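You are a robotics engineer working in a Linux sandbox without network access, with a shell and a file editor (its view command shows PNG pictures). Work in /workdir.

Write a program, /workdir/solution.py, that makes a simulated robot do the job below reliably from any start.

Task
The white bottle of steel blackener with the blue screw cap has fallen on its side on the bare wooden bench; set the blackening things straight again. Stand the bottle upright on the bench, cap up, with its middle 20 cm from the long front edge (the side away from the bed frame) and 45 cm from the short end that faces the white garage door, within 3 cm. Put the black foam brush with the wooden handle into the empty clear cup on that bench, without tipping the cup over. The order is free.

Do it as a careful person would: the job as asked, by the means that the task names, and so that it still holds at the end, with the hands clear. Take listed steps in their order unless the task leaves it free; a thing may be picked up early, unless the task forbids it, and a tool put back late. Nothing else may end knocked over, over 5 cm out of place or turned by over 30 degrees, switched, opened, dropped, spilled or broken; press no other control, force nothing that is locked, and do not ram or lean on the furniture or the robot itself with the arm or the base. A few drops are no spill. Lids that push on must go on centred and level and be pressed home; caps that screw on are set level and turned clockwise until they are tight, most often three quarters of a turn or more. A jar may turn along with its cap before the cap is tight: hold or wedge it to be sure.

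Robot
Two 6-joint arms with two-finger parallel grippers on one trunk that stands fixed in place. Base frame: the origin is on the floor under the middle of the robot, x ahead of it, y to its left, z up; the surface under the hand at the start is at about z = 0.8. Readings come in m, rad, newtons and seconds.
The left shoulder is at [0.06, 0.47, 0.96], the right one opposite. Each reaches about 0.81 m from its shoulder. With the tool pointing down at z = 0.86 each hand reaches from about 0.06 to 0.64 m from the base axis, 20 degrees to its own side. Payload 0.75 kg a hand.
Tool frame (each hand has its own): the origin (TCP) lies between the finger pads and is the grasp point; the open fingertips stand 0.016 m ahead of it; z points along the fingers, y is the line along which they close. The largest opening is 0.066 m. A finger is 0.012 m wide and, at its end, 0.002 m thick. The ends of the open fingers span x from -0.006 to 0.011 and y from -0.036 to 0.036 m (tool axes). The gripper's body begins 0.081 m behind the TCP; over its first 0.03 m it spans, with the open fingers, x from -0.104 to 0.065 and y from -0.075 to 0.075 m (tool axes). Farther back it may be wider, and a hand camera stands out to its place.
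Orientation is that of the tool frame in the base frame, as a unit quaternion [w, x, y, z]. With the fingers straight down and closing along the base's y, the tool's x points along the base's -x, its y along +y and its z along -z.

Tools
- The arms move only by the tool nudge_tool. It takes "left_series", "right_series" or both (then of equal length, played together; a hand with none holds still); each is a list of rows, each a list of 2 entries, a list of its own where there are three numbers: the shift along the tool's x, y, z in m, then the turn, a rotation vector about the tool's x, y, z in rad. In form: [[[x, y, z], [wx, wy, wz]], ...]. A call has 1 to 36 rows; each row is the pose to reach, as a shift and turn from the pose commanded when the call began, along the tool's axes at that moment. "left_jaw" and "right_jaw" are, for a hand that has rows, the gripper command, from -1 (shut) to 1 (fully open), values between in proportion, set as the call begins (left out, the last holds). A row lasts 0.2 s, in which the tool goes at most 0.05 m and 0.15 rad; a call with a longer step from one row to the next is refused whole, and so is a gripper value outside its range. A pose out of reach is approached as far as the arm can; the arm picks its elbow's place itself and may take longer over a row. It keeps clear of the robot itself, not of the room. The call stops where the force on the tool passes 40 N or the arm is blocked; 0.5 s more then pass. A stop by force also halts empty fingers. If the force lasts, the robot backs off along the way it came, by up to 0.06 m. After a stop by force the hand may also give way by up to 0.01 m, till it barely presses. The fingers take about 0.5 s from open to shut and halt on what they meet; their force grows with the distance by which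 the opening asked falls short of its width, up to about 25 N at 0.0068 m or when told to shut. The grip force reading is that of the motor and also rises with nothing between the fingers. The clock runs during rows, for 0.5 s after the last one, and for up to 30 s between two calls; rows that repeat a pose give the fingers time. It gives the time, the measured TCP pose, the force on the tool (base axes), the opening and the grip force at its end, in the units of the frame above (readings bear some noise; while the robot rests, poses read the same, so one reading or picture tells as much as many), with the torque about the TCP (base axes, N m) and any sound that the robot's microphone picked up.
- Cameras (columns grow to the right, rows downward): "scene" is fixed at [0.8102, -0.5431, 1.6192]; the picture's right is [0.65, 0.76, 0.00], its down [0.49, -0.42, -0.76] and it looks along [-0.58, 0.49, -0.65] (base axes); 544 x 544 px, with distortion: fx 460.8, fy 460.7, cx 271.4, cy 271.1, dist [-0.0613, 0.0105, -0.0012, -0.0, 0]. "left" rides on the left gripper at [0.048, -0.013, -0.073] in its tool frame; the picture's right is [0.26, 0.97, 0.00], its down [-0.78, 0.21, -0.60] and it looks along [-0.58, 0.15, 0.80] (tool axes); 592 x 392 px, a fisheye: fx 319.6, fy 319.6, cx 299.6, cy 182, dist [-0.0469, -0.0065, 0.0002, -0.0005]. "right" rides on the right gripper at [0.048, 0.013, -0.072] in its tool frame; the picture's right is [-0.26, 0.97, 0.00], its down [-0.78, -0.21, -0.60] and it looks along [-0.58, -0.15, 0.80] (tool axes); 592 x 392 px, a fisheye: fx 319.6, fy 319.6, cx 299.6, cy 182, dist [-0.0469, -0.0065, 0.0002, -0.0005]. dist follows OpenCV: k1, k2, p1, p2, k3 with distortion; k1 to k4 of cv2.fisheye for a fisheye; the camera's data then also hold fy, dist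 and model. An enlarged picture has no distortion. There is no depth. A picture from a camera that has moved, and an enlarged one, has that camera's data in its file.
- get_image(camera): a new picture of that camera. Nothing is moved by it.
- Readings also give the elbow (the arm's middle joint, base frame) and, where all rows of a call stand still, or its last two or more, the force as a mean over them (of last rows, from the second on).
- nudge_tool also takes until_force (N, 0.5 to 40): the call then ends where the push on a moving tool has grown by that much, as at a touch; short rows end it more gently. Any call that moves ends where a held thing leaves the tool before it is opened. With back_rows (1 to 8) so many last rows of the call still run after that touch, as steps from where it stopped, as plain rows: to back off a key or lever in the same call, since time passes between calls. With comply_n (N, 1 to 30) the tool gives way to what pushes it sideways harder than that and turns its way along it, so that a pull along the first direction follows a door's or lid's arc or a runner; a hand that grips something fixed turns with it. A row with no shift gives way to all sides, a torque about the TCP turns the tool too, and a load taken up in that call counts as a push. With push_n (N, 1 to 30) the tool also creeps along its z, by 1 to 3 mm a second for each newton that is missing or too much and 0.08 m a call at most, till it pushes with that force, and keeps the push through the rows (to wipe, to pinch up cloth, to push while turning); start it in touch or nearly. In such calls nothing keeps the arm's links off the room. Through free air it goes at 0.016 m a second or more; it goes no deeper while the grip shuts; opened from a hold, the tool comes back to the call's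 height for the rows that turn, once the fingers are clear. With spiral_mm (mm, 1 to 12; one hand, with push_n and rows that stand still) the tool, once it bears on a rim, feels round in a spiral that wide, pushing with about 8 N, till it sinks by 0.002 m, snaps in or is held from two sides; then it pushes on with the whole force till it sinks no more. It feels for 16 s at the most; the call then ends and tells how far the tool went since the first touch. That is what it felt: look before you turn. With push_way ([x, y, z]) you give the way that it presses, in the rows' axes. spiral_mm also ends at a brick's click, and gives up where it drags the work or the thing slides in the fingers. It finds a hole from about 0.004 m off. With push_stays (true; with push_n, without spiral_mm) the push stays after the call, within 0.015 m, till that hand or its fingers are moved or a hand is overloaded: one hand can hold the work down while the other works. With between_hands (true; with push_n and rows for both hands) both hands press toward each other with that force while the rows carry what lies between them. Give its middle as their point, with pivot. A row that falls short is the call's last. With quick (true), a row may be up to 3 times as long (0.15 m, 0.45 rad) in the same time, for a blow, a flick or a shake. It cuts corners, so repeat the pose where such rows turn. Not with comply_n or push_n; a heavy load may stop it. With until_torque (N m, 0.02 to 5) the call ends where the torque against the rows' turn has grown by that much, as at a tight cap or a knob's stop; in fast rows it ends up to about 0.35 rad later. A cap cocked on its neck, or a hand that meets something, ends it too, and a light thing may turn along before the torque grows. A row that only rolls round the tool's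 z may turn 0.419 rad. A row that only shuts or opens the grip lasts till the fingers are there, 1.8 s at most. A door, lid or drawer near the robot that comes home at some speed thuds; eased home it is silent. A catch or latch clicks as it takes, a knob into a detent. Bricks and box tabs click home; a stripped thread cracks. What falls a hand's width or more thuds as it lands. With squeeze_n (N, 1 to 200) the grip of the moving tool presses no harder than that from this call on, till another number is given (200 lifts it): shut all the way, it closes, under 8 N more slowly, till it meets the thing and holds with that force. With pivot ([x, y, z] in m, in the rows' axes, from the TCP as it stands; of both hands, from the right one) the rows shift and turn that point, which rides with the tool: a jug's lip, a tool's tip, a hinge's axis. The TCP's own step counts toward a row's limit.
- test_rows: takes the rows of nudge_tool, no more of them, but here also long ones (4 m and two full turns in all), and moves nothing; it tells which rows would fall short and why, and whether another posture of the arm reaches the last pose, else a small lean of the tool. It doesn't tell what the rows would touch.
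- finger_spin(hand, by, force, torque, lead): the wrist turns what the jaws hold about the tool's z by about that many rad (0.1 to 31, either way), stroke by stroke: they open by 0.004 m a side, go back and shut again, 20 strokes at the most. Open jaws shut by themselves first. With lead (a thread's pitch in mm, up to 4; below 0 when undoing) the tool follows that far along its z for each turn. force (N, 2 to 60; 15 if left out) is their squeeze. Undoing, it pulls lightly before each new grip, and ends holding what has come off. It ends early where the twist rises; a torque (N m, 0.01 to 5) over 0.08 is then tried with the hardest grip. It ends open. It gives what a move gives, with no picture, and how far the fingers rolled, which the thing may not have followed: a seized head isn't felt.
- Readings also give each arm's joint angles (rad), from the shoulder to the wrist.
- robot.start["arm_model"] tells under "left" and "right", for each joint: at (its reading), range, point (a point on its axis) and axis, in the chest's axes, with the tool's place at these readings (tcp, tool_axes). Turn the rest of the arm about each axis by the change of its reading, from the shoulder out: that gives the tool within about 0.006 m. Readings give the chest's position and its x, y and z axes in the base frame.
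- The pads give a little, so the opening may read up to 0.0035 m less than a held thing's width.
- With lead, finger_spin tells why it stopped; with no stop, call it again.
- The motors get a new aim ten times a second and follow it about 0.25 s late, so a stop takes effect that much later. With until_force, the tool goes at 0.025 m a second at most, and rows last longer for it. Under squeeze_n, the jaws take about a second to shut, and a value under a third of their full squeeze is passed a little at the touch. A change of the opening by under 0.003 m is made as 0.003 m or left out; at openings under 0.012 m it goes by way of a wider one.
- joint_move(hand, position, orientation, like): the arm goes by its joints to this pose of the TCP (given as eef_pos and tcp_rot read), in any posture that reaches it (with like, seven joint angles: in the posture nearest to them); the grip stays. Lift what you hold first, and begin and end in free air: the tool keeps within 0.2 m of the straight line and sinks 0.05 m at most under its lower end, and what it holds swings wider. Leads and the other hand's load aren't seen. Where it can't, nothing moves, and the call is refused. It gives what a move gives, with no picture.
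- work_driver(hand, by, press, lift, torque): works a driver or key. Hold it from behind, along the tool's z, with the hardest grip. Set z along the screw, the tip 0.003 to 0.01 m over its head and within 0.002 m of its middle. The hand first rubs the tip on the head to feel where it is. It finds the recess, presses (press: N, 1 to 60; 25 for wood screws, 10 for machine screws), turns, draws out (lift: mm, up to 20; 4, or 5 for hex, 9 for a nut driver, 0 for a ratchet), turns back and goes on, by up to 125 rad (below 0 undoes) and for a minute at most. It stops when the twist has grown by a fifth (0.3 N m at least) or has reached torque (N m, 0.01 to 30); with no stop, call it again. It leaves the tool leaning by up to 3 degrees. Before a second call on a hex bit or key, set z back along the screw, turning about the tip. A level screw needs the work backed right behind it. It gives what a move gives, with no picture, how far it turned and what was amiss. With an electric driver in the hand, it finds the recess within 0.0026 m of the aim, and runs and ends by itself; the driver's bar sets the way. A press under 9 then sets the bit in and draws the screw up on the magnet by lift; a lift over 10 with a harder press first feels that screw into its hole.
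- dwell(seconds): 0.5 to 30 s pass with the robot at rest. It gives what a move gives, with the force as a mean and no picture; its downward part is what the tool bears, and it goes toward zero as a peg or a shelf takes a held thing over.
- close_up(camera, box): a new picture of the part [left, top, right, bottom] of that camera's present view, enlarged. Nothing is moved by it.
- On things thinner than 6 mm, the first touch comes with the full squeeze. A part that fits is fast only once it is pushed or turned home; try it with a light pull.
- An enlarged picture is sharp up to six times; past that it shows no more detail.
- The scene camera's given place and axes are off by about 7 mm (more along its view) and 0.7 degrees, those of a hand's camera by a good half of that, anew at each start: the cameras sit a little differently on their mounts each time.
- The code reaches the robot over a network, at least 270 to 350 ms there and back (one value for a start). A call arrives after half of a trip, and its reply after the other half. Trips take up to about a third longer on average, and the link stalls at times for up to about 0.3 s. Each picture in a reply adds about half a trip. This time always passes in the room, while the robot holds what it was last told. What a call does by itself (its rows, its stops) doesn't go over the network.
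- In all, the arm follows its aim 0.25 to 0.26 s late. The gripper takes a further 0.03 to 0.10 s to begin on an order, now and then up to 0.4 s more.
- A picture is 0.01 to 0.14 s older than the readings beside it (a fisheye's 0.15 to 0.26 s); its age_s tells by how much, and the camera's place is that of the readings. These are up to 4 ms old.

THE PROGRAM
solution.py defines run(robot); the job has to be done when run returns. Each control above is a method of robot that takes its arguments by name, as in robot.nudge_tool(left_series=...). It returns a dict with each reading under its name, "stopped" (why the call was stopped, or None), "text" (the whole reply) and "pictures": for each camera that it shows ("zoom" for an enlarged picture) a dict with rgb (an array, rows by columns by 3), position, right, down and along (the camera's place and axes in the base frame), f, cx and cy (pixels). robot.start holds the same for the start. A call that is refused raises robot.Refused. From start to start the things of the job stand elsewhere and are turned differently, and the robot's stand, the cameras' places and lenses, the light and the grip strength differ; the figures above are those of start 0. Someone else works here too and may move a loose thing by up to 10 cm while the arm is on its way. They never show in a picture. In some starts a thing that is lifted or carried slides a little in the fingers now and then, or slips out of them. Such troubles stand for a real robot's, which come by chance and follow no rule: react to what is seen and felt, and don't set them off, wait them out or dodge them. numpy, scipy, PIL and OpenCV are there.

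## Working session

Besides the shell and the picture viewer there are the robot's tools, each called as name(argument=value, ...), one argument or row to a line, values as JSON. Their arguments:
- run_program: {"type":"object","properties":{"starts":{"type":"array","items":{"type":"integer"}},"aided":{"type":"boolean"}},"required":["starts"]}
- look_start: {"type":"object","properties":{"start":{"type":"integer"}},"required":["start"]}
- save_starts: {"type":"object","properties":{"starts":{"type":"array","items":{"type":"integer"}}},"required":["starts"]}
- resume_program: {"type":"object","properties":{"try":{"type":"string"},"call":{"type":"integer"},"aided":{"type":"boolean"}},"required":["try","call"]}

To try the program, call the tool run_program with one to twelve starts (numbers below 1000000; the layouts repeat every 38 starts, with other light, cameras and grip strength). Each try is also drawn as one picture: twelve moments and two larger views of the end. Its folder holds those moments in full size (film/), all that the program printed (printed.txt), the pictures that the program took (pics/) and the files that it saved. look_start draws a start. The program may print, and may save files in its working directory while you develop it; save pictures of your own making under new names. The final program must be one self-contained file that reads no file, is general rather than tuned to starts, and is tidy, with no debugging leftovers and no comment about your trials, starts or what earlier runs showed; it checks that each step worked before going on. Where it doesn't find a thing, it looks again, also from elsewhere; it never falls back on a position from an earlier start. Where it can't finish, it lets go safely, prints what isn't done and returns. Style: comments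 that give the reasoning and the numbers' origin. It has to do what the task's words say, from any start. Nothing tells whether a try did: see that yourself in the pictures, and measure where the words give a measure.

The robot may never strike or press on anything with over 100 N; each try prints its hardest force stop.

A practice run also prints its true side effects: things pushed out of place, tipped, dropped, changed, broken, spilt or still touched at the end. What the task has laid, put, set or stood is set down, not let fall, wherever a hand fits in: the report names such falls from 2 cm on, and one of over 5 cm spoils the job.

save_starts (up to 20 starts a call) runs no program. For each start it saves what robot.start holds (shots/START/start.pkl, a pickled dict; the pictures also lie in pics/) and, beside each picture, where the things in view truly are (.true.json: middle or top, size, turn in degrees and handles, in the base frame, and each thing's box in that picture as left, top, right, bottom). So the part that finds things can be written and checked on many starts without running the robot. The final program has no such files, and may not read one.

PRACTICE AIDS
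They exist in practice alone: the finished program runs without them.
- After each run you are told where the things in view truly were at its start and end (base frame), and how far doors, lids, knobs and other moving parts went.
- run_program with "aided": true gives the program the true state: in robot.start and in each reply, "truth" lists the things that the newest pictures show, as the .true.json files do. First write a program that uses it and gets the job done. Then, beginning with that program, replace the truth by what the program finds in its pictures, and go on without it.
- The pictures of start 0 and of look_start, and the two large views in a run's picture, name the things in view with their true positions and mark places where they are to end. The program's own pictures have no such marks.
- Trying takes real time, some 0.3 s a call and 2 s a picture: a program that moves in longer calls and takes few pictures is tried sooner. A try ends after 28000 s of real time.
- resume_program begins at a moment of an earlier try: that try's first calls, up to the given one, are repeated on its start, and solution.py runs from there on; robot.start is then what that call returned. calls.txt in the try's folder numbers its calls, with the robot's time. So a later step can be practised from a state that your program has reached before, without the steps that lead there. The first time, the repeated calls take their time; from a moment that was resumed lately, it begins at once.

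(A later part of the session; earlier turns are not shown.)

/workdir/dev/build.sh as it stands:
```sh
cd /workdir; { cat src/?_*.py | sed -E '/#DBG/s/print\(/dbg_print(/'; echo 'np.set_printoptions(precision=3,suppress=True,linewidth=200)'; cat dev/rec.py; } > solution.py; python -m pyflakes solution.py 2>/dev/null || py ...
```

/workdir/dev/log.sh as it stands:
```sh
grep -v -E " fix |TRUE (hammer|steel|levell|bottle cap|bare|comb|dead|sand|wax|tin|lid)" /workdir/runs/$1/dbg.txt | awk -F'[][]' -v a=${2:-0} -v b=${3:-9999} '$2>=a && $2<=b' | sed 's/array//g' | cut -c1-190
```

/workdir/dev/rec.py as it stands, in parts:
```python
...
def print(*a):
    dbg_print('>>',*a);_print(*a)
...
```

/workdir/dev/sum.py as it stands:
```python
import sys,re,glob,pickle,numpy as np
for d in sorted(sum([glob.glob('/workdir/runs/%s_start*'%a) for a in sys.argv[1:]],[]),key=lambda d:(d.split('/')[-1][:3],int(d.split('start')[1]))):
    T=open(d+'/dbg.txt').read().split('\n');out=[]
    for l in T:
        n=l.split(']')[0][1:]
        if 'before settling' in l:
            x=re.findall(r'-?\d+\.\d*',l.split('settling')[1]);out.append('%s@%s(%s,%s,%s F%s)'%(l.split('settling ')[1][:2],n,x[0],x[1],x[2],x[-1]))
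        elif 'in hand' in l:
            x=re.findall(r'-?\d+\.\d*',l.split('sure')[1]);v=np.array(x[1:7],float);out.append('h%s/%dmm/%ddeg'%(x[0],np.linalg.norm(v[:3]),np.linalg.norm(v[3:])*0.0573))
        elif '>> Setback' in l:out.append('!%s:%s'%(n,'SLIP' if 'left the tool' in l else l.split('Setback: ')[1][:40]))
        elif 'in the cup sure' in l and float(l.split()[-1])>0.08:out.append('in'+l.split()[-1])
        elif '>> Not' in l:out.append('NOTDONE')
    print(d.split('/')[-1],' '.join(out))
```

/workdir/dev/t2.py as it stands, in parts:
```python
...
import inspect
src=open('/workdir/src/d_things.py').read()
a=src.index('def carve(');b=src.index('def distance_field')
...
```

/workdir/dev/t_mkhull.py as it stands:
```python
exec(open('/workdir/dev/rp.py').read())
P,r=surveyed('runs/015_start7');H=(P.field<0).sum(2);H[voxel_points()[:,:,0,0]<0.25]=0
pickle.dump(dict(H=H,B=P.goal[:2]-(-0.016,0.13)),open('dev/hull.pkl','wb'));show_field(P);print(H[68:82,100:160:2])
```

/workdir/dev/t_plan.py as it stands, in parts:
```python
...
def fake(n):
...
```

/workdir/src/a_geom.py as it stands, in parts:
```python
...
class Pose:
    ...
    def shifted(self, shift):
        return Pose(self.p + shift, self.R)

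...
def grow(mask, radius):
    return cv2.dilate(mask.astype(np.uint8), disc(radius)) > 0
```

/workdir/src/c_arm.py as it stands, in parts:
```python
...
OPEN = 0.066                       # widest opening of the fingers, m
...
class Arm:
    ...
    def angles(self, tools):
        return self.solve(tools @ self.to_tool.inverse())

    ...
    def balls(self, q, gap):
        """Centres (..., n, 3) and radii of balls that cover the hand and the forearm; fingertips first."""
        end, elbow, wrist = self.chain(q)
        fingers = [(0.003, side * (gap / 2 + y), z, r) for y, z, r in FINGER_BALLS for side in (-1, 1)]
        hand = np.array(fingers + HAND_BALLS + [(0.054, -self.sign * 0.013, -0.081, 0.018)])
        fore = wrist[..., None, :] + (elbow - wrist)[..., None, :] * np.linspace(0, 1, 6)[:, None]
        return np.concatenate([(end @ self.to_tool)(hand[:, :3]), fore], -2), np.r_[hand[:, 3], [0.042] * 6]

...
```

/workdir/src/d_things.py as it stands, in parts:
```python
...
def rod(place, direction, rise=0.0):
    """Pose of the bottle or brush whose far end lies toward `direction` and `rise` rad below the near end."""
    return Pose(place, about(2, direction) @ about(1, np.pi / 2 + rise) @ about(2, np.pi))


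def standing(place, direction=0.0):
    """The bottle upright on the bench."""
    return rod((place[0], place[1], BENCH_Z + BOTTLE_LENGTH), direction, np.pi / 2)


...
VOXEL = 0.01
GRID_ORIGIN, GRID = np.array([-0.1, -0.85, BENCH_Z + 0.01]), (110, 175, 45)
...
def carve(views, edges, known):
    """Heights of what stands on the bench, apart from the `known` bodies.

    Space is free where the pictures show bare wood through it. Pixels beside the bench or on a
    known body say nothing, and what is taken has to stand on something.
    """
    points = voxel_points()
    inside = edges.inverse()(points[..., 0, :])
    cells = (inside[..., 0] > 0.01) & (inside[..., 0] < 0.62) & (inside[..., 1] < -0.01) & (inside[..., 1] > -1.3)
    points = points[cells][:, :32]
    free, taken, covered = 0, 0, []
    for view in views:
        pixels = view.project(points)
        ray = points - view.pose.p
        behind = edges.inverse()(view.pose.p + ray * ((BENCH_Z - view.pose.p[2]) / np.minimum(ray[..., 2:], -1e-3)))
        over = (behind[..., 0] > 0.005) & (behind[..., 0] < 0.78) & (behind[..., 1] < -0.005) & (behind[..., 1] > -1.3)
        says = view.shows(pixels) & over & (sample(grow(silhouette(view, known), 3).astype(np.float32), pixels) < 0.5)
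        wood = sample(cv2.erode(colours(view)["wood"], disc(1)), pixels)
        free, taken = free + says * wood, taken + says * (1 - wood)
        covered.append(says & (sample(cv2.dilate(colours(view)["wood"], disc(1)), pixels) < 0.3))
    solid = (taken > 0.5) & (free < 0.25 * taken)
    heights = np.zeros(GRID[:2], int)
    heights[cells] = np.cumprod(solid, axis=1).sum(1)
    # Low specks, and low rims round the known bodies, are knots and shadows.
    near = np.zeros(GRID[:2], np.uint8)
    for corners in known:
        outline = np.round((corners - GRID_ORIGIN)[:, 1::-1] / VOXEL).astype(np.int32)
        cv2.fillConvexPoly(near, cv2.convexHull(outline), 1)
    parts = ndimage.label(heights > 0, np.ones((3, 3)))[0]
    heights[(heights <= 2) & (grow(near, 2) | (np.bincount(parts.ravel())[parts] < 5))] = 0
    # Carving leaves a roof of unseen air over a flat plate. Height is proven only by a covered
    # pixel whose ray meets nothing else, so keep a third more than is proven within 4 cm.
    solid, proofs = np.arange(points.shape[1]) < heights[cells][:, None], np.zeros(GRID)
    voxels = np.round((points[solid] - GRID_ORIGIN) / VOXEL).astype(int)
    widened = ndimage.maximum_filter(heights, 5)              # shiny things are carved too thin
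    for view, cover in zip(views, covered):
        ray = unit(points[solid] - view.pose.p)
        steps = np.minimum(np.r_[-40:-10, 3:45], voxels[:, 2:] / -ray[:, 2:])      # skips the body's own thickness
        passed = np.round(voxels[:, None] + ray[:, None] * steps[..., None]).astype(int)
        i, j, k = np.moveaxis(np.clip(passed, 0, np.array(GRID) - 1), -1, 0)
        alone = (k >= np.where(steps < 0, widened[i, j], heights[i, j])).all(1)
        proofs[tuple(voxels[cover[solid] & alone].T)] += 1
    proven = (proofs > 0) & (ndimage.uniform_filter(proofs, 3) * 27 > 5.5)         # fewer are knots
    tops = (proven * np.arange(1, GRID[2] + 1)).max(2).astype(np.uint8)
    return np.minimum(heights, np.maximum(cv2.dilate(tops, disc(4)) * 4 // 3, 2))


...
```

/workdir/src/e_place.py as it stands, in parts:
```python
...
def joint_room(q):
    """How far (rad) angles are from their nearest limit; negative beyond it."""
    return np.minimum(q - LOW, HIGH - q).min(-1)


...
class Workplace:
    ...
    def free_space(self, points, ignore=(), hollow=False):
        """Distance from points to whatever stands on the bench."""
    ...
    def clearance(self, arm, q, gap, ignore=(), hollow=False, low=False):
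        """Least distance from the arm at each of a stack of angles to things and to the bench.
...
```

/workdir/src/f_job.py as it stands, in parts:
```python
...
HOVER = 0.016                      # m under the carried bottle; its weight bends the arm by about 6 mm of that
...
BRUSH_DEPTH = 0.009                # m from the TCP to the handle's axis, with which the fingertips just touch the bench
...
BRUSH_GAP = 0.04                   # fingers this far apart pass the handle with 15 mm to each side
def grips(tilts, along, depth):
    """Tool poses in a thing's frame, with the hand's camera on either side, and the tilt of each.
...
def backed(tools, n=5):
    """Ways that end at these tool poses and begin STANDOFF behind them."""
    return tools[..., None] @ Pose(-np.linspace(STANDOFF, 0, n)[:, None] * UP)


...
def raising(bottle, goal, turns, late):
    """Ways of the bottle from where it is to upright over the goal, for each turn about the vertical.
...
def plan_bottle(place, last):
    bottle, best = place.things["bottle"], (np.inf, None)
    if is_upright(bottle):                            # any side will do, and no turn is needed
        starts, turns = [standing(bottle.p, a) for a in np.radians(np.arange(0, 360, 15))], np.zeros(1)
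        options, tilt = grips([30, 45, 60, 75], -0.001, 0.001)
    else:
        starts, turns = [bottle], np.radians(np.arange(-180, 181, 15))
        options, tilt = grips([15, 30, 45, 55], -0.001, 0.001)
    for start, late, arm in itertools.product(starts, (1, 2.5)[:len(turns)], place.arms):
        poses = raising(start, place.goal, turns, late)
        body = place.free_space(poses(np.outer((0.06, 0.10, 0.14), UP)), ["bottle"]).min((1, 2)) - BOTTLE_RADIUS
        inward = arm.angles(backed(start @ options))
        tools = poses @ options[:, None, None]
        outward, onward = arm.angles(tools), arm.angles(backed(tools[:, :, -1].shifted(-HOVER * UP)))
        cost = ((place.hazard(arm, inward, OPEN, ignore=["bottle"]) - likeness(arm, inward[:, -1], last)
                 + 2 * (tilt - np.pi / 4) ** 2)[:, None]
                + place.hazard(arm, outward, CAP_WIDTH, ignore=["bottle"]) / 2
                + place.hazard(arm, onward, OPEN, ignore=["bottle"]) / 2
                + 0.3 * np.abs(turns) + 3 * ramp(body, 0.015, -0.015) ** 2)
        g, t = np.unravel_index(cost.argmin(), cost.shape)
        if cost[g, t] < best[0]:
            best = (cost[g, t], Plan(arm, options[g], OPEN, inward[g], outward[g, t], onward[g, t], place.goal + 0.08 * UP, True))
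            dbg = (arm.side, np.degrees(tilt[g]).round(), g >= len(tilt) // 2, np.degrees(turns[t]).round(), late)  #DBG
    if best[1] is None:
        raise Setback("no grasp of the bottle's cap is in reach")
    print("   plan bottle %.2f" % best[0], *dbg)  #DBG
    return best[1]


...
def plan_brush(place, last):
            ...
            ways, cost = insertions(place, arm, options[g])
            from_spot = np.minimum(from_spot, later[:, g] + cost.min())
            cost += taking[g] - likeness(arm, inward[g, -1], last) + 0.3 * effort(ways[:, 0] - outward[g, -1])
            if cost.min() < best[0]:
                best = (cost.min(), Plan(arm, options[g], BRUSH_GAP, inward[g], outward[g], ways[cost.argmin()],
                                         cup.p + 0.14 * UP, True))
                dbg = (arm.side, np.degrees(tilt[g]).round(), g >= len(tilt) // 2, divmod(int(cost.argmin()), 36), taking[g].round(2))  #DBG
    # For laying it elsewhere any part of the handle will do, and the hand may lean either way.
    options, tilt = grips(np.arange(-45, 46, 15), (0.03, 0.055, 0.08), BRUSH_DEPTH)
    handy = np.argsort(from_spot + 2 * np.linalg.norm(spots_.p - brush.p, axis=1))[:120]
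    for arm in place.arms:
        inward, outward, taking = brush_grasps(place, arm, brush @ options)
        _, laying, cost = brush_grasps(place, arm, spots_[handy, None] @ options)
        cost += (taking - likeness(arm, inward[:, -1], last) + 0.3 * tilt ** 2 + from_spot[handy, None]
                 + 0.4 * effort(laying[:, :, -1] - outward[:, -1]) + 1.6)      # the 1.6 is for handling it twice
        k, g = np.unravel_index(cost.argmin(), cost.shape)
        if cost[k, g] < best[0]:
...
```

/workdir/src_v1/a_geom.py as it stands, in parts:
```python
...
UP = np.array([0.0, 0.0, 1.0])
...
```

View /workdir/dev/o.png

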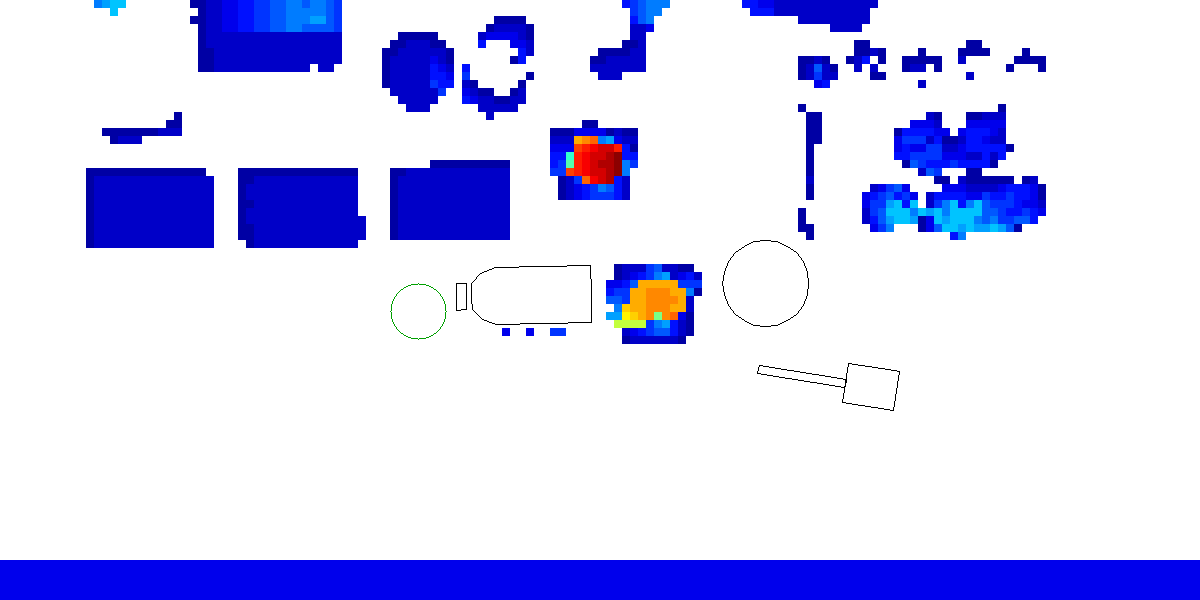

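```bash
cd /workdir && python - <<'EOF'
def sub(fn,a,b):
    s=open(fn).read();assert s.count(a)==1,(fn,a,s.count(a));open(fn,'w').write(s.replace(a,b))
f='src/d_things.py'
a='''    # Low specks, and low rims round the known bodies, are knots and shadows.
    near = np.zeros(GRID[:2], np.uint8)
    for corners in known:
        outline = np.round((corners - GRID_ORIGIN)[:, 1::-1] / VOXEL).astype(np.int32)
        cv2.fillConvexPoly(near, cv2.convexHull(outline), 1)
    parts = ndimage.label(heights > 0, np.ones((3, 3)))[0]
    heights[(heights <= 2) & (grow(near, 2) | (np.bincount(parts.ravel())[parts] < 5))] = 0
'''
b='''    # Low specks are knots. Low rims and any specks round the known bodies are their shadows.
    near = np.zeros(GRID[:2], np.uint8)
    for corners in known:
        outline = np.round((corners - GRID_ORIGIN)[:, 1::-1] / VOXEL).astype(np.int32)
        cv2.fillConvexPoly(near, cv2.convexHull(outline), 1)
    heights[(heights <= 2) & grow(near, 2)] = 0
    parts = ndimage.label(heights > 0, np.ones((3, 3)))[0]
    heights[(np.bincount(parts.ravel())[parts] < 8) & ((heights <= 2) | grow(near, 4))] = 0
'''
sub(f,a,b)
sub(f,'* 4 // 3, 2))','* 4 // 3, 1))')
sub(f,'''(behind[..., 1] > -1.3)''','''(behind[..., 1] > 0.02 - BENCH_LENGTH)''')
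sub(f,'''(inside[..., 1] > -1.3)''','''(inside[..., 1] > 0.02 - BENCH_LENGTH)''')
EOF
python dev/t_mkhull.py; (python dev/t_cover.py brush 0 > /tmp/a.txt 2>&1 &  python dev/t_cover.py bottle 0 > /tmp/b.txt 2>&1; wait); cat /tmp/a.txt /tmp/b.txt
```

```text
   bottle sure 0.69 (array([0.523, 0.256, 0.835]), array([ 0.02, -1.  ,  0.  ]))
   brush sure 0.88 (array([ 0.432, -0.116,  0.808]), array([-0.15, -0.99,  0.  ]))
   cup sure 1.00 (array([ 0.54 , -0.125,  0.8  ]), array([0., 0., 1.]))
[[0 0 0 0 0 0 0 0 0 0 0 0 0 0 0 0 0 0 0 0 0 0 0 0 0 0 0 0 0 0]
 [0 0 0 0 0 0 0 0 0 0 0 0 1 1 1 1 1 1 1 0 0 1 1 1 1 1 1 1 1 0]
 [0 0 0 1 1 1 1 1 1 1 0 0 1 1 1 1 1 1 1 1 0 1 1 1 1 1 1 1 1 0]
 [0 0 0 1 1 1 1 1 1 1 0 0 1 1 1 1 1 1 1 1 0 1 1 1 1 1 1 1 1 0]
 [0 0 0 1 1 1 1 1 1 1 0 0 1 1 1 1 1 1 1 1 0 1 1 1 1 1 1 1 1 0]
 [0 0 0 1 1 1 1 1 1 1 0 0 1 1 1 1 1 1 1 1 0 1 1 1 1 1 1 1 1 0]
 [0 0 0 1 1 1 1 1 1 1 0 0 1 1 1 1 1 1 1 1 0 1 1 1 1 1 1 1 1 0]
 [0 0 0 1 1 1 1 1 1 1 0 0 1 1 1 1 1 1 1 1 0 1 1 1 1 1 1 1 1 0]
 [0 0 0 1 1 1 1 1 1 1 0 0 1 1 1 1 1 1 1 1 0 1 1 1 1 1 1 1 1 0]
 [0 0 0 1 1 1 1 1 1 1 0 0 1 1 1 1 1 1 1 1 0 1 1 1 1 1 1 1 1 0]
 [0 0 0 1 1 1 1 1 1 1 0 0 1 1 1 1 1 1 1 1 0 0 1 1 1 1 1 1 1 0]
 [0 0 0 1 1 1 1 1 0 0 0 0 0 0 0 0 0 0 0 0 0 0 0 0 0 0 0 0 0 0]
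 [0 0 0 0 0 0 0 0 0 0 0 0 0 0 0 0 0 0 0 0 0 0 0 0 0 0 0 0 0 0]
 [0 0 0 0 0 0 0 0 0 0 0 0 0 0 0 0 0 0 0 0 0 0 0 0 0 0 0 0 0 0]]
(0, array([ 0.355, -0.198]), 34, array([ 0.465, -0.217]))
(7, array([ 0.454, -0.037]), -88, array([ 0.535, -0.135]))
(8, array([ 0.402, -0.074]), -123, array([ 0.458, -0.201]))
(18, array([ 0.685, -0.029]), 206, array([ 0.556, -0.226]))
(18, array([ 0.716, -0.152]), 173, array([ 0.556, -0.226]))
(18, array([ 0.689, -0.133]), 162, array([ 0.556, -0.226]))
(27, array([ 0.504, -0.114]), -146, array([ 0.51 , -0.236]))
(28, array([ 0.541, -0.099]), 146, array([ 0.511, -0.194]))
(36, array([0.515, 0.135]), -111, array([ 0.501, -0.112]))
brush 304 bad 9 cost pct [1.86  2.635 3.508 4.964 6.93 ]
(4, array([0.579, 0.214]), -125, array([0.557, 0.247]))
(4, array([0.609, 0.252]), -95, array([0.557, 0.247]))
(5, array([0.617, 0.18 ]), -70, array([0.557, 0.297]))
(19, array([0.624, 0.317]), -133, array([0.557, 0.347]))
(20, array([0.602, 0.19 ]), -81, array([0.557, 0.247]))
(29, array([0.618, 0.288]), -105, array([0.557, 0.297]))
(31, array([0.56 , 0.131]), -133, array([0.507, 0.247]))
bottle 304 bad 7 cost pct [0.99  1.45  2.328 2.93  4.37 ]
```

```bash
cd /workdir && python - <<'EOF'
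def sub(fn,a,b):
    s=open(fn).read();assert s.count(a)==1,(fn,a,s.count(a));open(fn,'w').write(s.replace(a,b))
f='src/f_job.py'
sub(f,'grips([15, 30, 45, 55], -0.001','grips([0, 15, 30, 45, 55], -0.001')
sub(f,'grips(np.arange(-45, 46, 15), (0.03, 0.055, 0.08), BRUSH_DEPTH)','grips(np.arange(-60, 61, 15), (0.02, 0.045, 0.07, 0.09), BRUSH_DEPTH)')
EOF
(python dev/t_cover.py brush 0 > /tmp/a.txt 2>&1 &  python dev/t_cover.py bottle 0 > /tmp/b.txt 2>&1; wait); cat /tmp/a.txt /tmp/b.txt
```

```text
(0, array([ 0.355, -0.198]), 34, array([ 0.465, -0.217]))
(0, array([ 0.387, -0.225]), 82, array([ 0.465, -0.217]))
(7, array([ 0.454, -0.037]), -88, array([ 0.535, -0.135]))
(8, array([ 0.402, -0.074]), -123, array([ 0.458, -0.201]))
(18, array([ 0.685, -0.029]), 206, array([ 0.556, -0.226]))
(18, array([ 0.716, -0.152]), 173, array([ 0.556, -0.226]))
(18, array([ 0.689, -0.133]), 162, array([ 0.556, -0.226]))
(27, array([ 0.504, -0.114]), -146, array([ 0.51 , -0.236]))
(28, array([ 0.541, -0.099]), 146, array([ 0.511, -0.194]))
(36, array([0.515, 0.135]), -111, array([ 0.501, -0.112]))
brush 304 bad 10 cost pct [1.855 2.607 3.2   4.09  6.44 ]
(4, array([0.579, 0.214]), -125, array([0.557, 0.247]))
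(4, array([0.609, 0.252]), -95, array([0.557, 0.247]))
(5, array([0.617, 0.18 ]), -70, array([0.557, 0.297]))
(19, array([0.624, 0.317]), -133, array([0.557, 0.347]))
(20, array([0.602, 0.19 ]), -81, array([0.557, 0.247]))
(29, array([0.618, 0.288]), -105, array([0.557, 0.297]))
(31, array([0.56 , 0.131]), -133, array([0.507, 0.247]))
bottle 304 bad 7 cost pct [0.99  1.45  2.328 2.93  4.37 ]
```

```bash
cd /workdir && cat > dev/t_why.py <<'EOF'
exec(open('/workdir/dev/t_plan.py').read().split("if __name__")[0])
np.set_printoptions(precision=2,suppress=True,linewidth=200)
print('bottle')
for n,x,y,a in[(4,.579,.214,-125),(4,.609,.252,-95),(5,.617,.18,-70),(19,.624,.317,-133),(20,.602,.19,-81),(29,.618,.288,-105),(31,.56,.131,-133)]:
    P=fake(n);b=P.things['bottle']=rod((x,y,0.835),np.radians(a));options,tilt=grips([0,15,30,45,55],-0.001,0.001);arm=P.arms[0]
    inw=arm.angles(backed(b@options));c,r=arm.balls(inw,OPEN);fr=(P.free_space(c,['bottle'])-r).min(1)
    poses=raising(b,P.goal,np.radians(np.arange(-180,181,15)),1);tools=poses@options[:,None,None];out=arm.angles(tools);on=arm.angles(backed(tools[:,:,-1].shifted(-HOVER*UP)))
    lim=np.minimum(joint_room(out).min(-1),joint_room(on).min(-1))
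    print(n,'in lim',joint_room(inw).min(1),'free',(fr.min(1)*1e3).round(),'out lim',lim.max(1))
print('brush')
for n,x,y,a in[(0,.355,-.198,34),(0,.387,-.225,82),(7,.454,-.037,-88),(8,.402,-.074,-123),(18,.685,-.029,206),(18,.716,-.152,173),(27,.504,-.114,-146),(28,.541,-.099,146),(36,.515,.135,-111)]:
    P=fake(n);P.things['bottle']=standing(P.goal);b=P.things['brush']=rod((x,y,0.808),np.radians(a));o=[]
    for along,gap in((0.02,BRUSH_GAP),(0.055,BRUSH_GAP),(0.09,BRUSH_GAP),(0.09,0.026),(0.14,OPEN)):
        options,tilt=grips(np.arange(-60,61,15),along,BRUSH_DEPTH);best=-1
        for arm in P.arms:
            q=arm.angles(backed(b@options));ok=joint_room(q).min(1)>0
            if ok.any():best=max(best,P.clearance(arm,q[ok],gap,ignore=['brush'],low=True).min(1).max())
        o.append(round(best*1e3))
    print(n,o)
EOF
python dev/t_why.py
```

```text
bottle
4 in lim [-0.02 -0.35 -0.35 -0.35 -0.35 -0.   -0.35 -0.35 -0.35 -0.35] free [ 33.  34.  33.   3. -19.  33.  34.  33.  36.  30.] out lim [ 0.07 -0.01 -0.28 -0.35 -0.35  0.08  0.   -0.2  -0.35 -0.35]
4 in lim [-0.35  0.08  0.1   0.06  0.02 -0.35  0.07  0.1   0.07  0.03] free [  6.   6.   7.   7. -12.   6.   6.   7.   8.   9.] out lim [-0.16 -0.03 -0.03 -0.07 -0.06 -0.2  -0.04 -0.03 -0.07 -0.06]
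5 in lim [-0.35  0.01  0.16  0.21  0.2  -0.35 -0.02  0.15  0.21  0.2 ] free [13.  4.  6.  7.  9. 16.  4.  6.  7.  9.] out lim [-0.35 -0.35 -0.35 -0.35 -0.13 -0.35 -0.35 -0.35 -0.35 -0.17]
19 in lim [-0.2  -0.35 -0.35 -0.35 -0.35 -0.11 -0.35 -0.35 -0.35 -0.35] free [  4.   7.  26.   2. -18.   4.   6.  25.  34.  29.] out lim [ 0.03 -0.35 -0.35 -0.35 -0.35  0.05 -0.35 -0.35 -0.35 -0.35]
20 in lim [-0.35  0.07  0.17  0.18  0.16 -0.35  0.05  0.16  0.18  0.17] free [13. 10. 10. 11. 12. 15. 10. 10. 11. 12.] out lim [-0.35 -0.35 -0.35 -0.35 -0.35 -0.35 -0.35 -0.35 -0.35 -0.35]
29 in lim [-0.22 -0.16 -0.29 -0.35 -0.35 -0.24 -0.16 -0.26 -0.35 -0.35] free [  4.   4.   5.   3. -21.   4.   4.   5.   7.   8.] out lim [ 0.02  0.02 -0.03 -0.13 -0.23  0.02  0.02 -0.02 -0.11 -0.21]
31 in lim [-0.35 -0.35 -0.35 -0.35 -0.35 -0.35 -0.35 -0.35 -0.35 -0.35] free [ 26.  30.  33.   2. -20.  26.  29.  32.  26.  17.] out lim [-0.35 -0.35 -0.35 -0.35 -0.35 -0.35 -0.35 -0.35 -0.35 -0.35]
brush
0 [3, -23, -32, -32, -14]
0 [-12, 1, -1, -1, 2]
7 [-6, -26, -16, -10, -1]
8 [-10, -12, -1, -1, 30]
18 [-1000, -21, -12, -9, -3]
18 [-1000, -39, -25, -25, -14]
27 [-17, -11, -6, -6, 26]
28 [-35, -21, -12, -9, 13]
36 [0, -13, 0, 0, -9]
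```

```bash
cd /workdir && python - <<'EOF'
def sub(fn,a,b):
    s=open(fn).read();assert s.count(a)==1,(fn,a,s.count(a));open(fn,'w').write(s.replace(a,b))
f='src/f_job.py'
sub(f,'grips([0, 15, 30, 45, 55], -0.001','grips([15, 30, 45, 55], -0.001')
sub(f,'grips(np.arange(-60, 61, 15), (0.02, 0.045, 0.07, 0.09), BRUSH_DEPTH)','grips(np.arange(-45, 46, 15), (0.025, 0.055, 0.085), BRUSH_DEPTH)')
EOF
sh dev/build.sh
```

```text
(no output)
```

run_program(
  starts=[18,19,20,21,22,24],
  aided=true,
)

```text
start 18: the program ran to its end; ended at 366 s after 159 calls; force stops 0; side effects: none; picture: runs/016_start18/film.png
truly, at the start (base frame, m): blackener bottle middle [0.573, 0.167, 0.835], turned 1.0 degrees; bare bench top top [0.755, 0.085, 0.8], turned -90.0 degrees; foam brush middle [0.542, -0.106, 0.808], turned 178.0 degrees; mixing cup middle [0.556, -0.226, 0.862], turned 175.0 degrees
truly, at the end (base frame, m): blackener bottle middle [0.557, 0.301, 0.884], turned -107.0 degrees; bare bench top top [0.755, 0.085, 0.8], turned -90.0 degrees; foam brush middle [0.579, -0.242, 0.888], turned 138.0 degrees; mixing cup middle [0.556, -0.226, 0.862], turned 175.0 degrees; bottle cap middle [0.557, 0.301, 0.963], turned -107.0 degrees
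Done: the bottle stands on its place and the brush is in the cup.

start 19: the program ran to its end; ended at 307 s after 123 calls; force stops 0; side effects: none; picture: runs/016_start19/film.png
truly, at the start (base frame, m): blackener bottle middle [0.573, 0.217, 0.835], turned 1.0 degrees; bare bench top top [0.755, 0.135, 0.8], turned -90.0 degrees; foam brush middle [0.406, -0.089, 0.808], turned 85.0 degrees; mixing cup middle [0.559, -0.18, 0.862], turned -8.0 degrees
truly, at the end (base frame, m): blackener bottle middle [0.554, 0.344, 0.884], turned -92.0 degrees; bare bench top top [0.755, 0.135, 0.8], turned -90.0 degrees; foam brush middle [0.587, -0.174, 0.888], turned -173.0 degrees; mixing cup middle [0.559, -0.18, 0.862], turned -8.0 degrees; bottle cap middle [0.554, 0.344, 0.963], turned -92.0 degrees
Done: the bottle stands on its place and the brush is in the cup.

start 20: the program ran to its end; ended at 389 s after 180 calls; force stops 0; side effects: none; picture: runs/016_start20/film.png
truly, at the start (base frame, m): blackener bottle middle [0.573, 0.117, 0.835], turned 1.0 degrees; foam brush middle [0.401, -0.18, 0.808], turned -118.0 degrees; mixing cup middle [0.557, -0.266, 0.862], turned -12.0 degrees
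truly, at the end (base frame, m): blackener bottle middle [0.56, 0.245, 0.884], turned -121.0 degrees; foam brush middle [0.558, -0.236, 0.888], turned -90.0 degrees; mixing cup middle [0.557, -0.266, 0.862], turned -12.0 degrees; bottle cap middle [0.56, 0.245, 0.963], turned -121.0 degrees
Setback: the brush has been moved
Done: the bottle stands on its place and the brush is in the cup.

start 21: the program ran to its end; ended at 321 s after 131 calls; force stops 0; side effects: none; picture: runs/016_start21/film.png
truly, at the start (base frame, m): blackener bottle middle [0.523, 0.167, 0.835], turned 1.0 degrees; bare bench top top [0.705, 0.085, 0.8], turned -90.0 degrees; foam brush middle [0.347, -0.127, 0.808], turned -72.0 degrees; mixing cup middle [0.511, -0.141, 0.862], turned -108.0 degrees
truly, at the end (base frame, m): blackener bottle middle [0.505, 0.299, 0.884], turned -94.0 degrees; bare bench top top [0.705, 0.085, 0.8], turned -90.0 degrees; foam brush middle [0.515, -0.114, 0.89], turned -92.0 degrees; mixing cup middle [0.511, -0.141, 0.862], turned -109.0 degrees; bottle cap middle [0.505, 0.299, 0.963], turned -94.0 degrees
Done: the bottle stands on its place and the brush is in the cup.

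start 22: the program ran to its end; ended at 325 s after 135 calls; force stops 0; side effects: none; picture: runs/016_start22/film.png
truly, at the start (base frame, m): blackener bottle middle [0.523, 0.167, 0.835], turned 1.0 degrees; foam brush middle [0.355, -0.015, 0.808], turned -86.0 degrees; mixing cup middle [0.501, -0.145, 0.862], turned 91.0 degrees; steel centre leg middle [0.515, 0.005, 0.9], turned -90.0 degrees
truly, at the end (base frame, m): blackener bottle middle [0.501, 0.3, 0.884], turned -95.0 degrees; bare bench top top [0.705, 0.085, 0.8], turned -90.0 degrees; foam brush middle [0.496, -0.118, 0.888], turned -78.0 degrees; mixing cup middle [0.501, -0.145, 0.862], turned 91.0 degrees; bottle cap middle [0.501, 0.3, 0.963], turned -95.0 degrees
Done: the bottle stands on its place and the brush is in the cup.

start 24: the program ran to its end; ended at 271 s after 120 calls; force stops 0; side effects: none; picture: runs/016_start24/film.png
truly, at the start (base frame, m): blackener bottle middle [0.523, 0.217, 0.835], turned 1.0 degrees; bare bench top top [0.705, 0.135, 0.8], turned -90.0 degrees; foam brush middle [0.336, -0.127, 0.808], turned 91.0 degrees; mixing cup middle [0.512, -0.127, 0.862], turned -179.0 degrees; steel centre leg middle [0.515, 0.055, 0.9], turned -90.0 degrees
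truly, at the end (base frame, m): blackener bottle middle [0.505, 0.346, 0.884], turned -94.0 degrees; bare bench top top [0.705, 0.135, 0.8], turned -90.0 degrees; foam brush middle [0.541, -0.127, 0.888], turned 177.0 degrees; mixing cup middle [0.512, -0.127, 0.862], turned -179.0 degrees; bottle cap middle [0.505, 0.346, 0.963], turned -94.0 degrees
Done: the bottle stands on its place and the brush is in the cup.
```

```bash
cd /workdir; python dev/sum.py 016; grep -h -E "down|in cup \[|bottle off \[.* 0.16" runs/016_*/dbg.txt | cut -c1-100; sh dev/log.sh 016_start20 55 125
```

```text
016_start18 bo@43(0.1,-0.6,0.2 F3.2) h0.60/8mm/4deg h0.61/1mm/1deg br@88(-0.3,1.,2.1 F6.4) br@125(-0.7,1.,-0.6 F5.7) h0.61/9mm/3deg in0.58 in0.60
016_start19 bo@44(3.1,1.6,2.2 F4.8) h0.50/5mm/1deg br@85(2.7,0.2,1.7 F8.8) h0.73/2mm/0deg in0.65 in0.59
016_start20 bo@45(-0.8,-0.2,-0.5 F5.3) h0.53/3mm/3deg h0.57/3mm/1deg !84:the brush has been moved br@112(-0.6,-0.9,1.8 F6.5) br@146(1.8,1.2,6.5 F4.6) h0.64/7mm/2deg in0.21 in0.57
016_start21 bo@43(2.4,-0.8,3.8 F5.6) h0.54/1mm/6deg h0.61/2mm/0deg br@90(0.2,0.1,2.4 F11.8) h0.68/6mm/5deg in0.62 in0.10 in0.42
016_start22 bo@45(-0.1,0.2,0.5 F3.7) h0.62/14mm/10deg h0.66/5mm/2deg h0.63/1mm/0deg br@99(-1.2,-1.7,0.7 F5.2) h0.84/2mm/6deg h0.81/4mm/0deg in0.44 in0.61
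016_start24 bo@43(-0.1,-0.6,0.4 F4.1) h0.63/4mm/11deg h0.63/3mm/2deg br@87(0.3,-0.5,1.2 F11.0) h0.79/4mm/1deg in0.57 in0.34
[53]    down [ -0.4  -0.3  10.6 -10.6 -13.5   1.9]
[62]    bottle off [ 0.003 -0.001  0.163]
[134]    in cup [ 1.2  1.1 -1.2 -0.1  1.3  9.6]
[151]    bottle off [ 0.003 -0.001  0.163]
[51]    down [ 0.2  2.   3.3  9.4 -6.8 -7.1]
[59]    bottle off [-0.002 -0.005  0.164]
[97]    in cup [  2.6  -3.2   9.9  12.1 -11.8  -6. ]
[113]    bottle off [-0.002 -0.004  0.164]
[56]    down [  0.7  -1.3  13.3 -16.2 -16.6   0.8]
[64]    bottle off [ 0.005 -0.006  0.163]
[158]    in cup [  0.5   0.    8.6   0.2 -13.3  -2.3]
[173]    bottle off [ 0.005 -0.006  0.163]
[55]    down [  1.7  -0.2   8.2 -17.3 -17.4  -4.3]
[63]    bottle off [ 0.001 -0.003  0.163]
[100]    in cup [  1.3   1.7   5.7   9.6 -11.5   1.4]
[116]    bottle off [ 0.001 -0.003  0.163]
[60]    down [  0.5  -0.7  13.3   8.6 -21.7  -8.3]
[67]    bottle off [-0.004 -0.002  0.163]
[112]    in cup [ 0.2  0.6 -0.1  5.8  3.6  2.5]
[127]    bottle off [-0.004 -0.002  0.163]
[54]    down [  0.2  -0.3   8.7  -9.3 -14.4  -1.4]
[62]    bottle off [ 0.002 -0.005  0.163]
[95]    in cup [ 2.7  0.6  0.9  2.8  1.1 -1.3]
[112]    bottle off [ 0.002 -0.005  0.163]
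[55]    in hand sure 0.57 [ 0.  1.  3. -9. -2. 17.] [0.553 0.244 0.932] [ 0.    -0.005 -1.   ]
[56]       TRUE blackener bottle [0.556, 0.249, 0.895] -122.0 2
[56]    down [  0.7  -1.3  13.3 -16.2 -16.6   0.8]
[57]       TRUE blackener bottle [0.56, 0.245, 0.884] -121.0 0
[64]    bottle sure 0.62 (([0.559, 0.238, 0.963]), ([ 0.,  0., -1.]))
[64]    bottle off [ 0.005 -0.006  0.163]
[70]    cup sure 0.56 (([ 0.552, -0.272,  0.8  ]), ([0., 0., 1.]))
[70]    in the cup sure 0.00
[70]    brush sure 0.84 (([ 0.44 , -0.109,  0.808]), ([-0.49, -0.87,  0.  ]))
[70]    plan brush 2.05 right 0.0 True (1, 27) 0.69
[74]    brush sure 0.48 (([ 0.44 , -0.11 ,  0.808]), ([-0.48, -0.88,  0.  ]))
[74]    plan brush 1.36 right 0.0 True (1, 27) 0.6
[77]    brush sure 0.52 (([ 0.441, -0.109,  0.808]), ([-0.49, -0.87,  0.  ]))
[77]    plan brush 1.39 right 0.0 True (1, 27) 0.62
[81]    brush sure 0.42 (([ 0.44 , -0.11 ,  0.808]), ([-0.48, -0.88,  0.  ]))
[82]       TRUE foam brush [0.436, -0.123, 0.808] -119.0 0
[84]    brush sure 0.37 (([ 0.472, -0.052,  0.808]), ([-0.47, -0.88,  0.  ]))
[84] >> Setback: the brush has been moved
[92]    cup sure 0.49 (([ 0.551, -0.274,  0.8  ]), ([0., 0., 1.]))
[92]    in the cup sure 0.01
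[92]    brush sure 0.34 (([ 0.471, -0.052,  0.808]), ([-0.47, -0.88,  0.  ]))
[92]    plan brush 2.50 SHIFT right -15.0 0.05 0.06 [ 0.422 -0.101] [-0. -1.]
[96]    brush sure 0.72 (([ 0.473, -0.052,  0.808]), ([-0.48, -0.88,  0.  ]))
[96]    plan brush 1.89 SHIFT right -15.0 0.05 0.05 [ 0.422 -0.101] [-0. -1.]
[99]    brush sure 0.11 (([ 0.475, -0.053,  0.808]), ([-0.46, -0.89,  0.  ]))
[99]    old place [[0.54, 0.0], [0.36, 0.79]]
[99]    plan brush 1.89 SHIFT right -15.0 0.05 0.05 [ 0.422 -0.101] [-0. -1.]
[103]    brush sure 0.07 (([ 0.475, -0.053,  0.808]), ([-0.45, -0.89,  0.  ]))
[103]    old place [[0.21, 0.0], [0.36, 0.65]]
[106]    brush sure 0.20 (([ 0.472, -0.051,  0.808]), ([-0.47, -0.88,  0.  ]))
[106]    old place [[0.26, 0.06], [0.46, 0.04]]
[109]    brush sure 0.19 (([ 0.472, -0.051,  0.808]), ([-0.32, -0.95,  0.  ]))
[109]    old place [[0.25, 0.06], [0.25, 0.48]]
[112]    brush sure 0.16 (([ 0.473, -0.051,  0.808]), ([-0.47, -0.88,  0.  ]))
[112]    old place [[0.33, 0.08], [0.21, 0.08]]
[112]    before settling brush [-0.6 -0.9  1.8  2.  -0.1 -0.9] [-17.0, -15.4, 6.5]
[112]    at grasp [-0.6 -0.9  1.8  2.  -0.1 -0.9]
[113]       TRUE foam brush [0.434, -0.122, 0.808] -118.0 0
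[113]    gap 0.0086
[114]       TRUE foam brush [0.433, -0.124, 0.855] -118.0 2
[115]       TRUE foam brush [0.427, -0.181, 0.868] -89.0 0
[116]       TRUE foam brush [0.428, -0.182, 0.833] -89.0 1
[117]       TRUE foam brush [0.425, -0.184, 0.825] -89.0 1
[118]       TRUE foam brush [0.427, -0.181, 0.808] -90.0 0
```

run_program(
  starts=[23,25,26,27,28,29],
  aided=true,
)

```text
start 23: the program ran to its end; ended at 285 s after 123 calls; force stops 0; side effects: none; picture: runs/017_start23/film.png
truly, at the start (base frame, m): blackener bottle middle [0.473, 0.217, 0.835], turned 1.0 degrees; bare bench top top [0.655, 0.135, 0.8], turned -90.0 degrees; foam brush middle [0.294, -0.103, 0.808], turned -108.0 degrees; mixing cup middle [0.593, -0.023, 0.862], turned -107.0 degrees; levelling foot middle [0.64, 0.13, 1.017], turned -90.0 degrees; steel centre leg middle [0.465, 0.055, 0.9], turned -90.0 degrees; hammer-in insert middle [0.64, 0.13, 0.991], turned -90.0 degrees; bottle cap middle [0.473, 0.296, 0.835], turned 1.0 degrees; hammer-in insert middle [0.58, -0.4, 0.819], turned -83.0 degrees
truly, at the end (base frame, m): blackener bottle middle [0.454, 0.354, 0.884], turned -76.0 degrees; bare bench top top [0.655, 0.135, 0.8], turned -90.0 degrees; foam brush middle [0.59, -0.052, 0.887], turned 81.0 degrees; mixing cup middle [0.593, -0.022, 0.862], turned -107.0 degrees; bottle cap middle [0.454, 0.354, 0.963], turned -76.0 degrees; hammer-in insert middle [0.58, -0.4, 0.819], turned -83.0 degrees
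Done: the bottle stands on its place and the brush is in the cup.

start 25: the program ran to its end; ended at 302 s after 120 calls; force stops 0; side effects: none; picture: runs/017_start25/film.png
truly, at the start (base frame, m): blackener bottle middle [0.523, 0.217, 0.835], turned 1.0 degrees; foam brush middle [0.408, -0.124, 0.808], turned 93.0 degrees; mixing cup middle [0.514, -0.15, 0.862], turned -76.0 degrees; steel centre leg middle [0.515, 0.055, 0.9], turned -90.0 degrees
truly, at the end (base frame, m): blackener bottle middle [0.507, 0.343, 0.884], turned -93.0 degrees; foam brush middle [0.514, -0.18, 0.887], turned 84.0 degrees; mixing cup middle [0.514, -0.15, 0.862], turned -76.0 degrees; bottle cap middle [0.507, 0.343, 0.963], turned -93.0 degrees
Done: the bottle stands on its place and the brush is in the cup.

start 26: the program ran to its end; ended at 406 s after 180 calls; force stops 0; side effects: none; picture: runs/017_start26/film.png
truly, at the start (base frame, m): blackener bottle middle [0.423, 0.167, 0.835], turned 1.0 degrees; foam brush middle [0.266, -0.159, 0.808], turned -102.0 degrees; mixing cup middle [0.552, -0.074, 0.862], turned 175.0 degrees; levelling foot middle [0.59, 0.08, 1.017], turned -90.0 degrees; steel centre leg middle [0.415, 0.005, 0.9], turned -90.0 degrees; hammer-in insert middle [0.59, 0.08, 0.991], turned -90.0 degrees; hammer-in insert middle [0.53, -0.45, 0.819], turned -83.0 degrees; bottle cap middle [0.423, 0.246, 0.835], turned 1.0 degrees; hammer-in insert middle [0.52, -0.37, 0.819], turned -102.0 degrees; hammer-in insert middle [0.53, -0.29, 0.819], turned -70.0 degrees
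truly, at the end (base frame, m): blackener bottle middle [0.402, 0.299, 0.884], turned -106.0 degrees; foam brush middle [0.559, -0.046, 0.888], turned -109.0 degrees; mixing cup middle [0.552, -0.074, 0.862], turned 175.0 degrees; bottle cap middle [0.402, 0.299, 0.963], turned -106.0 degrees; hammer-in insert middle [0.53, -0.45, 0.819], turned -83.0 degrees; hammer-in insert middle [0.52, -0.37, 0.819], turned -102.0 degrees; blackened steel plate middle [0.54, 0.45, 0.805], turned -90.0 degrees
Done: the bottle stands on its place and the brush is in the cup.

start 27: the program ran to its end; ended at 656 s after 308 calls; force stops 0; side effects: none; picture: runs/017_start27/film.png
truly, at the start (base frame, m): blackener bottle middle [0.523, 0.117, 0.835], turned 1.0 degrees; bare bench top top [0.705, 0.035, 0.8], turned -90.0 degrees; foam brush middle [0.375, -0.087, 0.808], turned -119.0 degrees; mixing cup middle [0.51, -0.236, 0.862], turned 171.0 degrees
truly, at the end (base frame, m): blackener bottle middle [0.505, 0.255, 0.884], turned -106.0 degrees; bare bench top top [0.705, 0.035, 0.8], turned -90.0 degrees; foam brush middle [0.39, -0.004, 0.808], turned -120.0 degrees; mixing cup middle [0.51, -0.236, 0.862], turned 171.0 degrees; bottle cap middle [0.505, 0.255, 0.963], turned -106.0 degrees
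Setback: the brush has been moved
Setback: the brush has been moved
Setback: the brush has been moved
Setback: the brush has been moved
Setback: the brush has been moved
Setback: the brush has been moved
Setback: the brush has been moved
Setback: the brush has been moved
Setback: the brush has been moved
Not done: put the brush into the cup.

start 28: the program ran to its end; ended at 377 s after 162 calls; force stops 0; side effects: none; picture: runs/017_start28/film.png
truly, at the start (base frame, m): blackener bottle middle [0.523, 0.167, 0.835], turned 1.0 degrees; bare bench top top [0.705, 0.085, 0.8], turned -90.0 degrees; foam brush middle [0.396, -0.067, 0.808], turned 88.0 degrees; mixing cup middle [0.511, -0.194, 0.862], turned -71.0 degrees; bottle cap middle [0.523, 0.246, 0.835], turned 1.0 degrees
truly, at the end (base frame, m): blackener bottle middle [0.504, 0.3, 0.884], turned -101.0 degrees; bare bench top top [0.705, 0.085, 0.8], turned -90.0 degrees; foam brush middle [0.533, -0.211, 0.888], turned 144.0 degrees; mixing cup middle [0.511, -0.194, 0.862], turned -71.0 degrees; bottle cap middle [0.504, 0.3, 0.963], turned -101.0 degrees
Setback: the robot stopped: stopped in row 14 (left hand): the held thing left the tool; the commanded pose is now the measured one
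Done: the bottle stands on its place and the brush is in the cup.

start 29: the program ran to its end; ended at 336 s after 156 calls; force stops 0; side effects: none; picture: runs/017_start29/film.png
truly, at the start (base frame, m): blackener bottle middle [0.573, 0.167, 0.835], turned 1.0 degrees; bare bench top top [0.755, 0.085, 0.8], turned -90.0 degrees; foam brush middle [0.399, -0.051, 0.808], turned -95.0 degrees; mixing cup middle [0.585, -0.135, 0.862], turned -90.0 degrees
truly, at the end (base frame, m): blackener bottle middle [0.554, 0.294, 0.884], turned -106.0 degrees; bare bench top top [0.755, 0.085, 0.8], turned -90.0 degrees; foam brush middle [0.602, -0.113, 0.888], turned -117.0 degrees; mixing cup middle [0.585, -0.135, 0.862], turned -90.0 degrees; bottle cap middle [0.554, 0.294, 0.963], turned -106.0 degrees
Done: the bottle stands on its place and the brush is in the cup.
```

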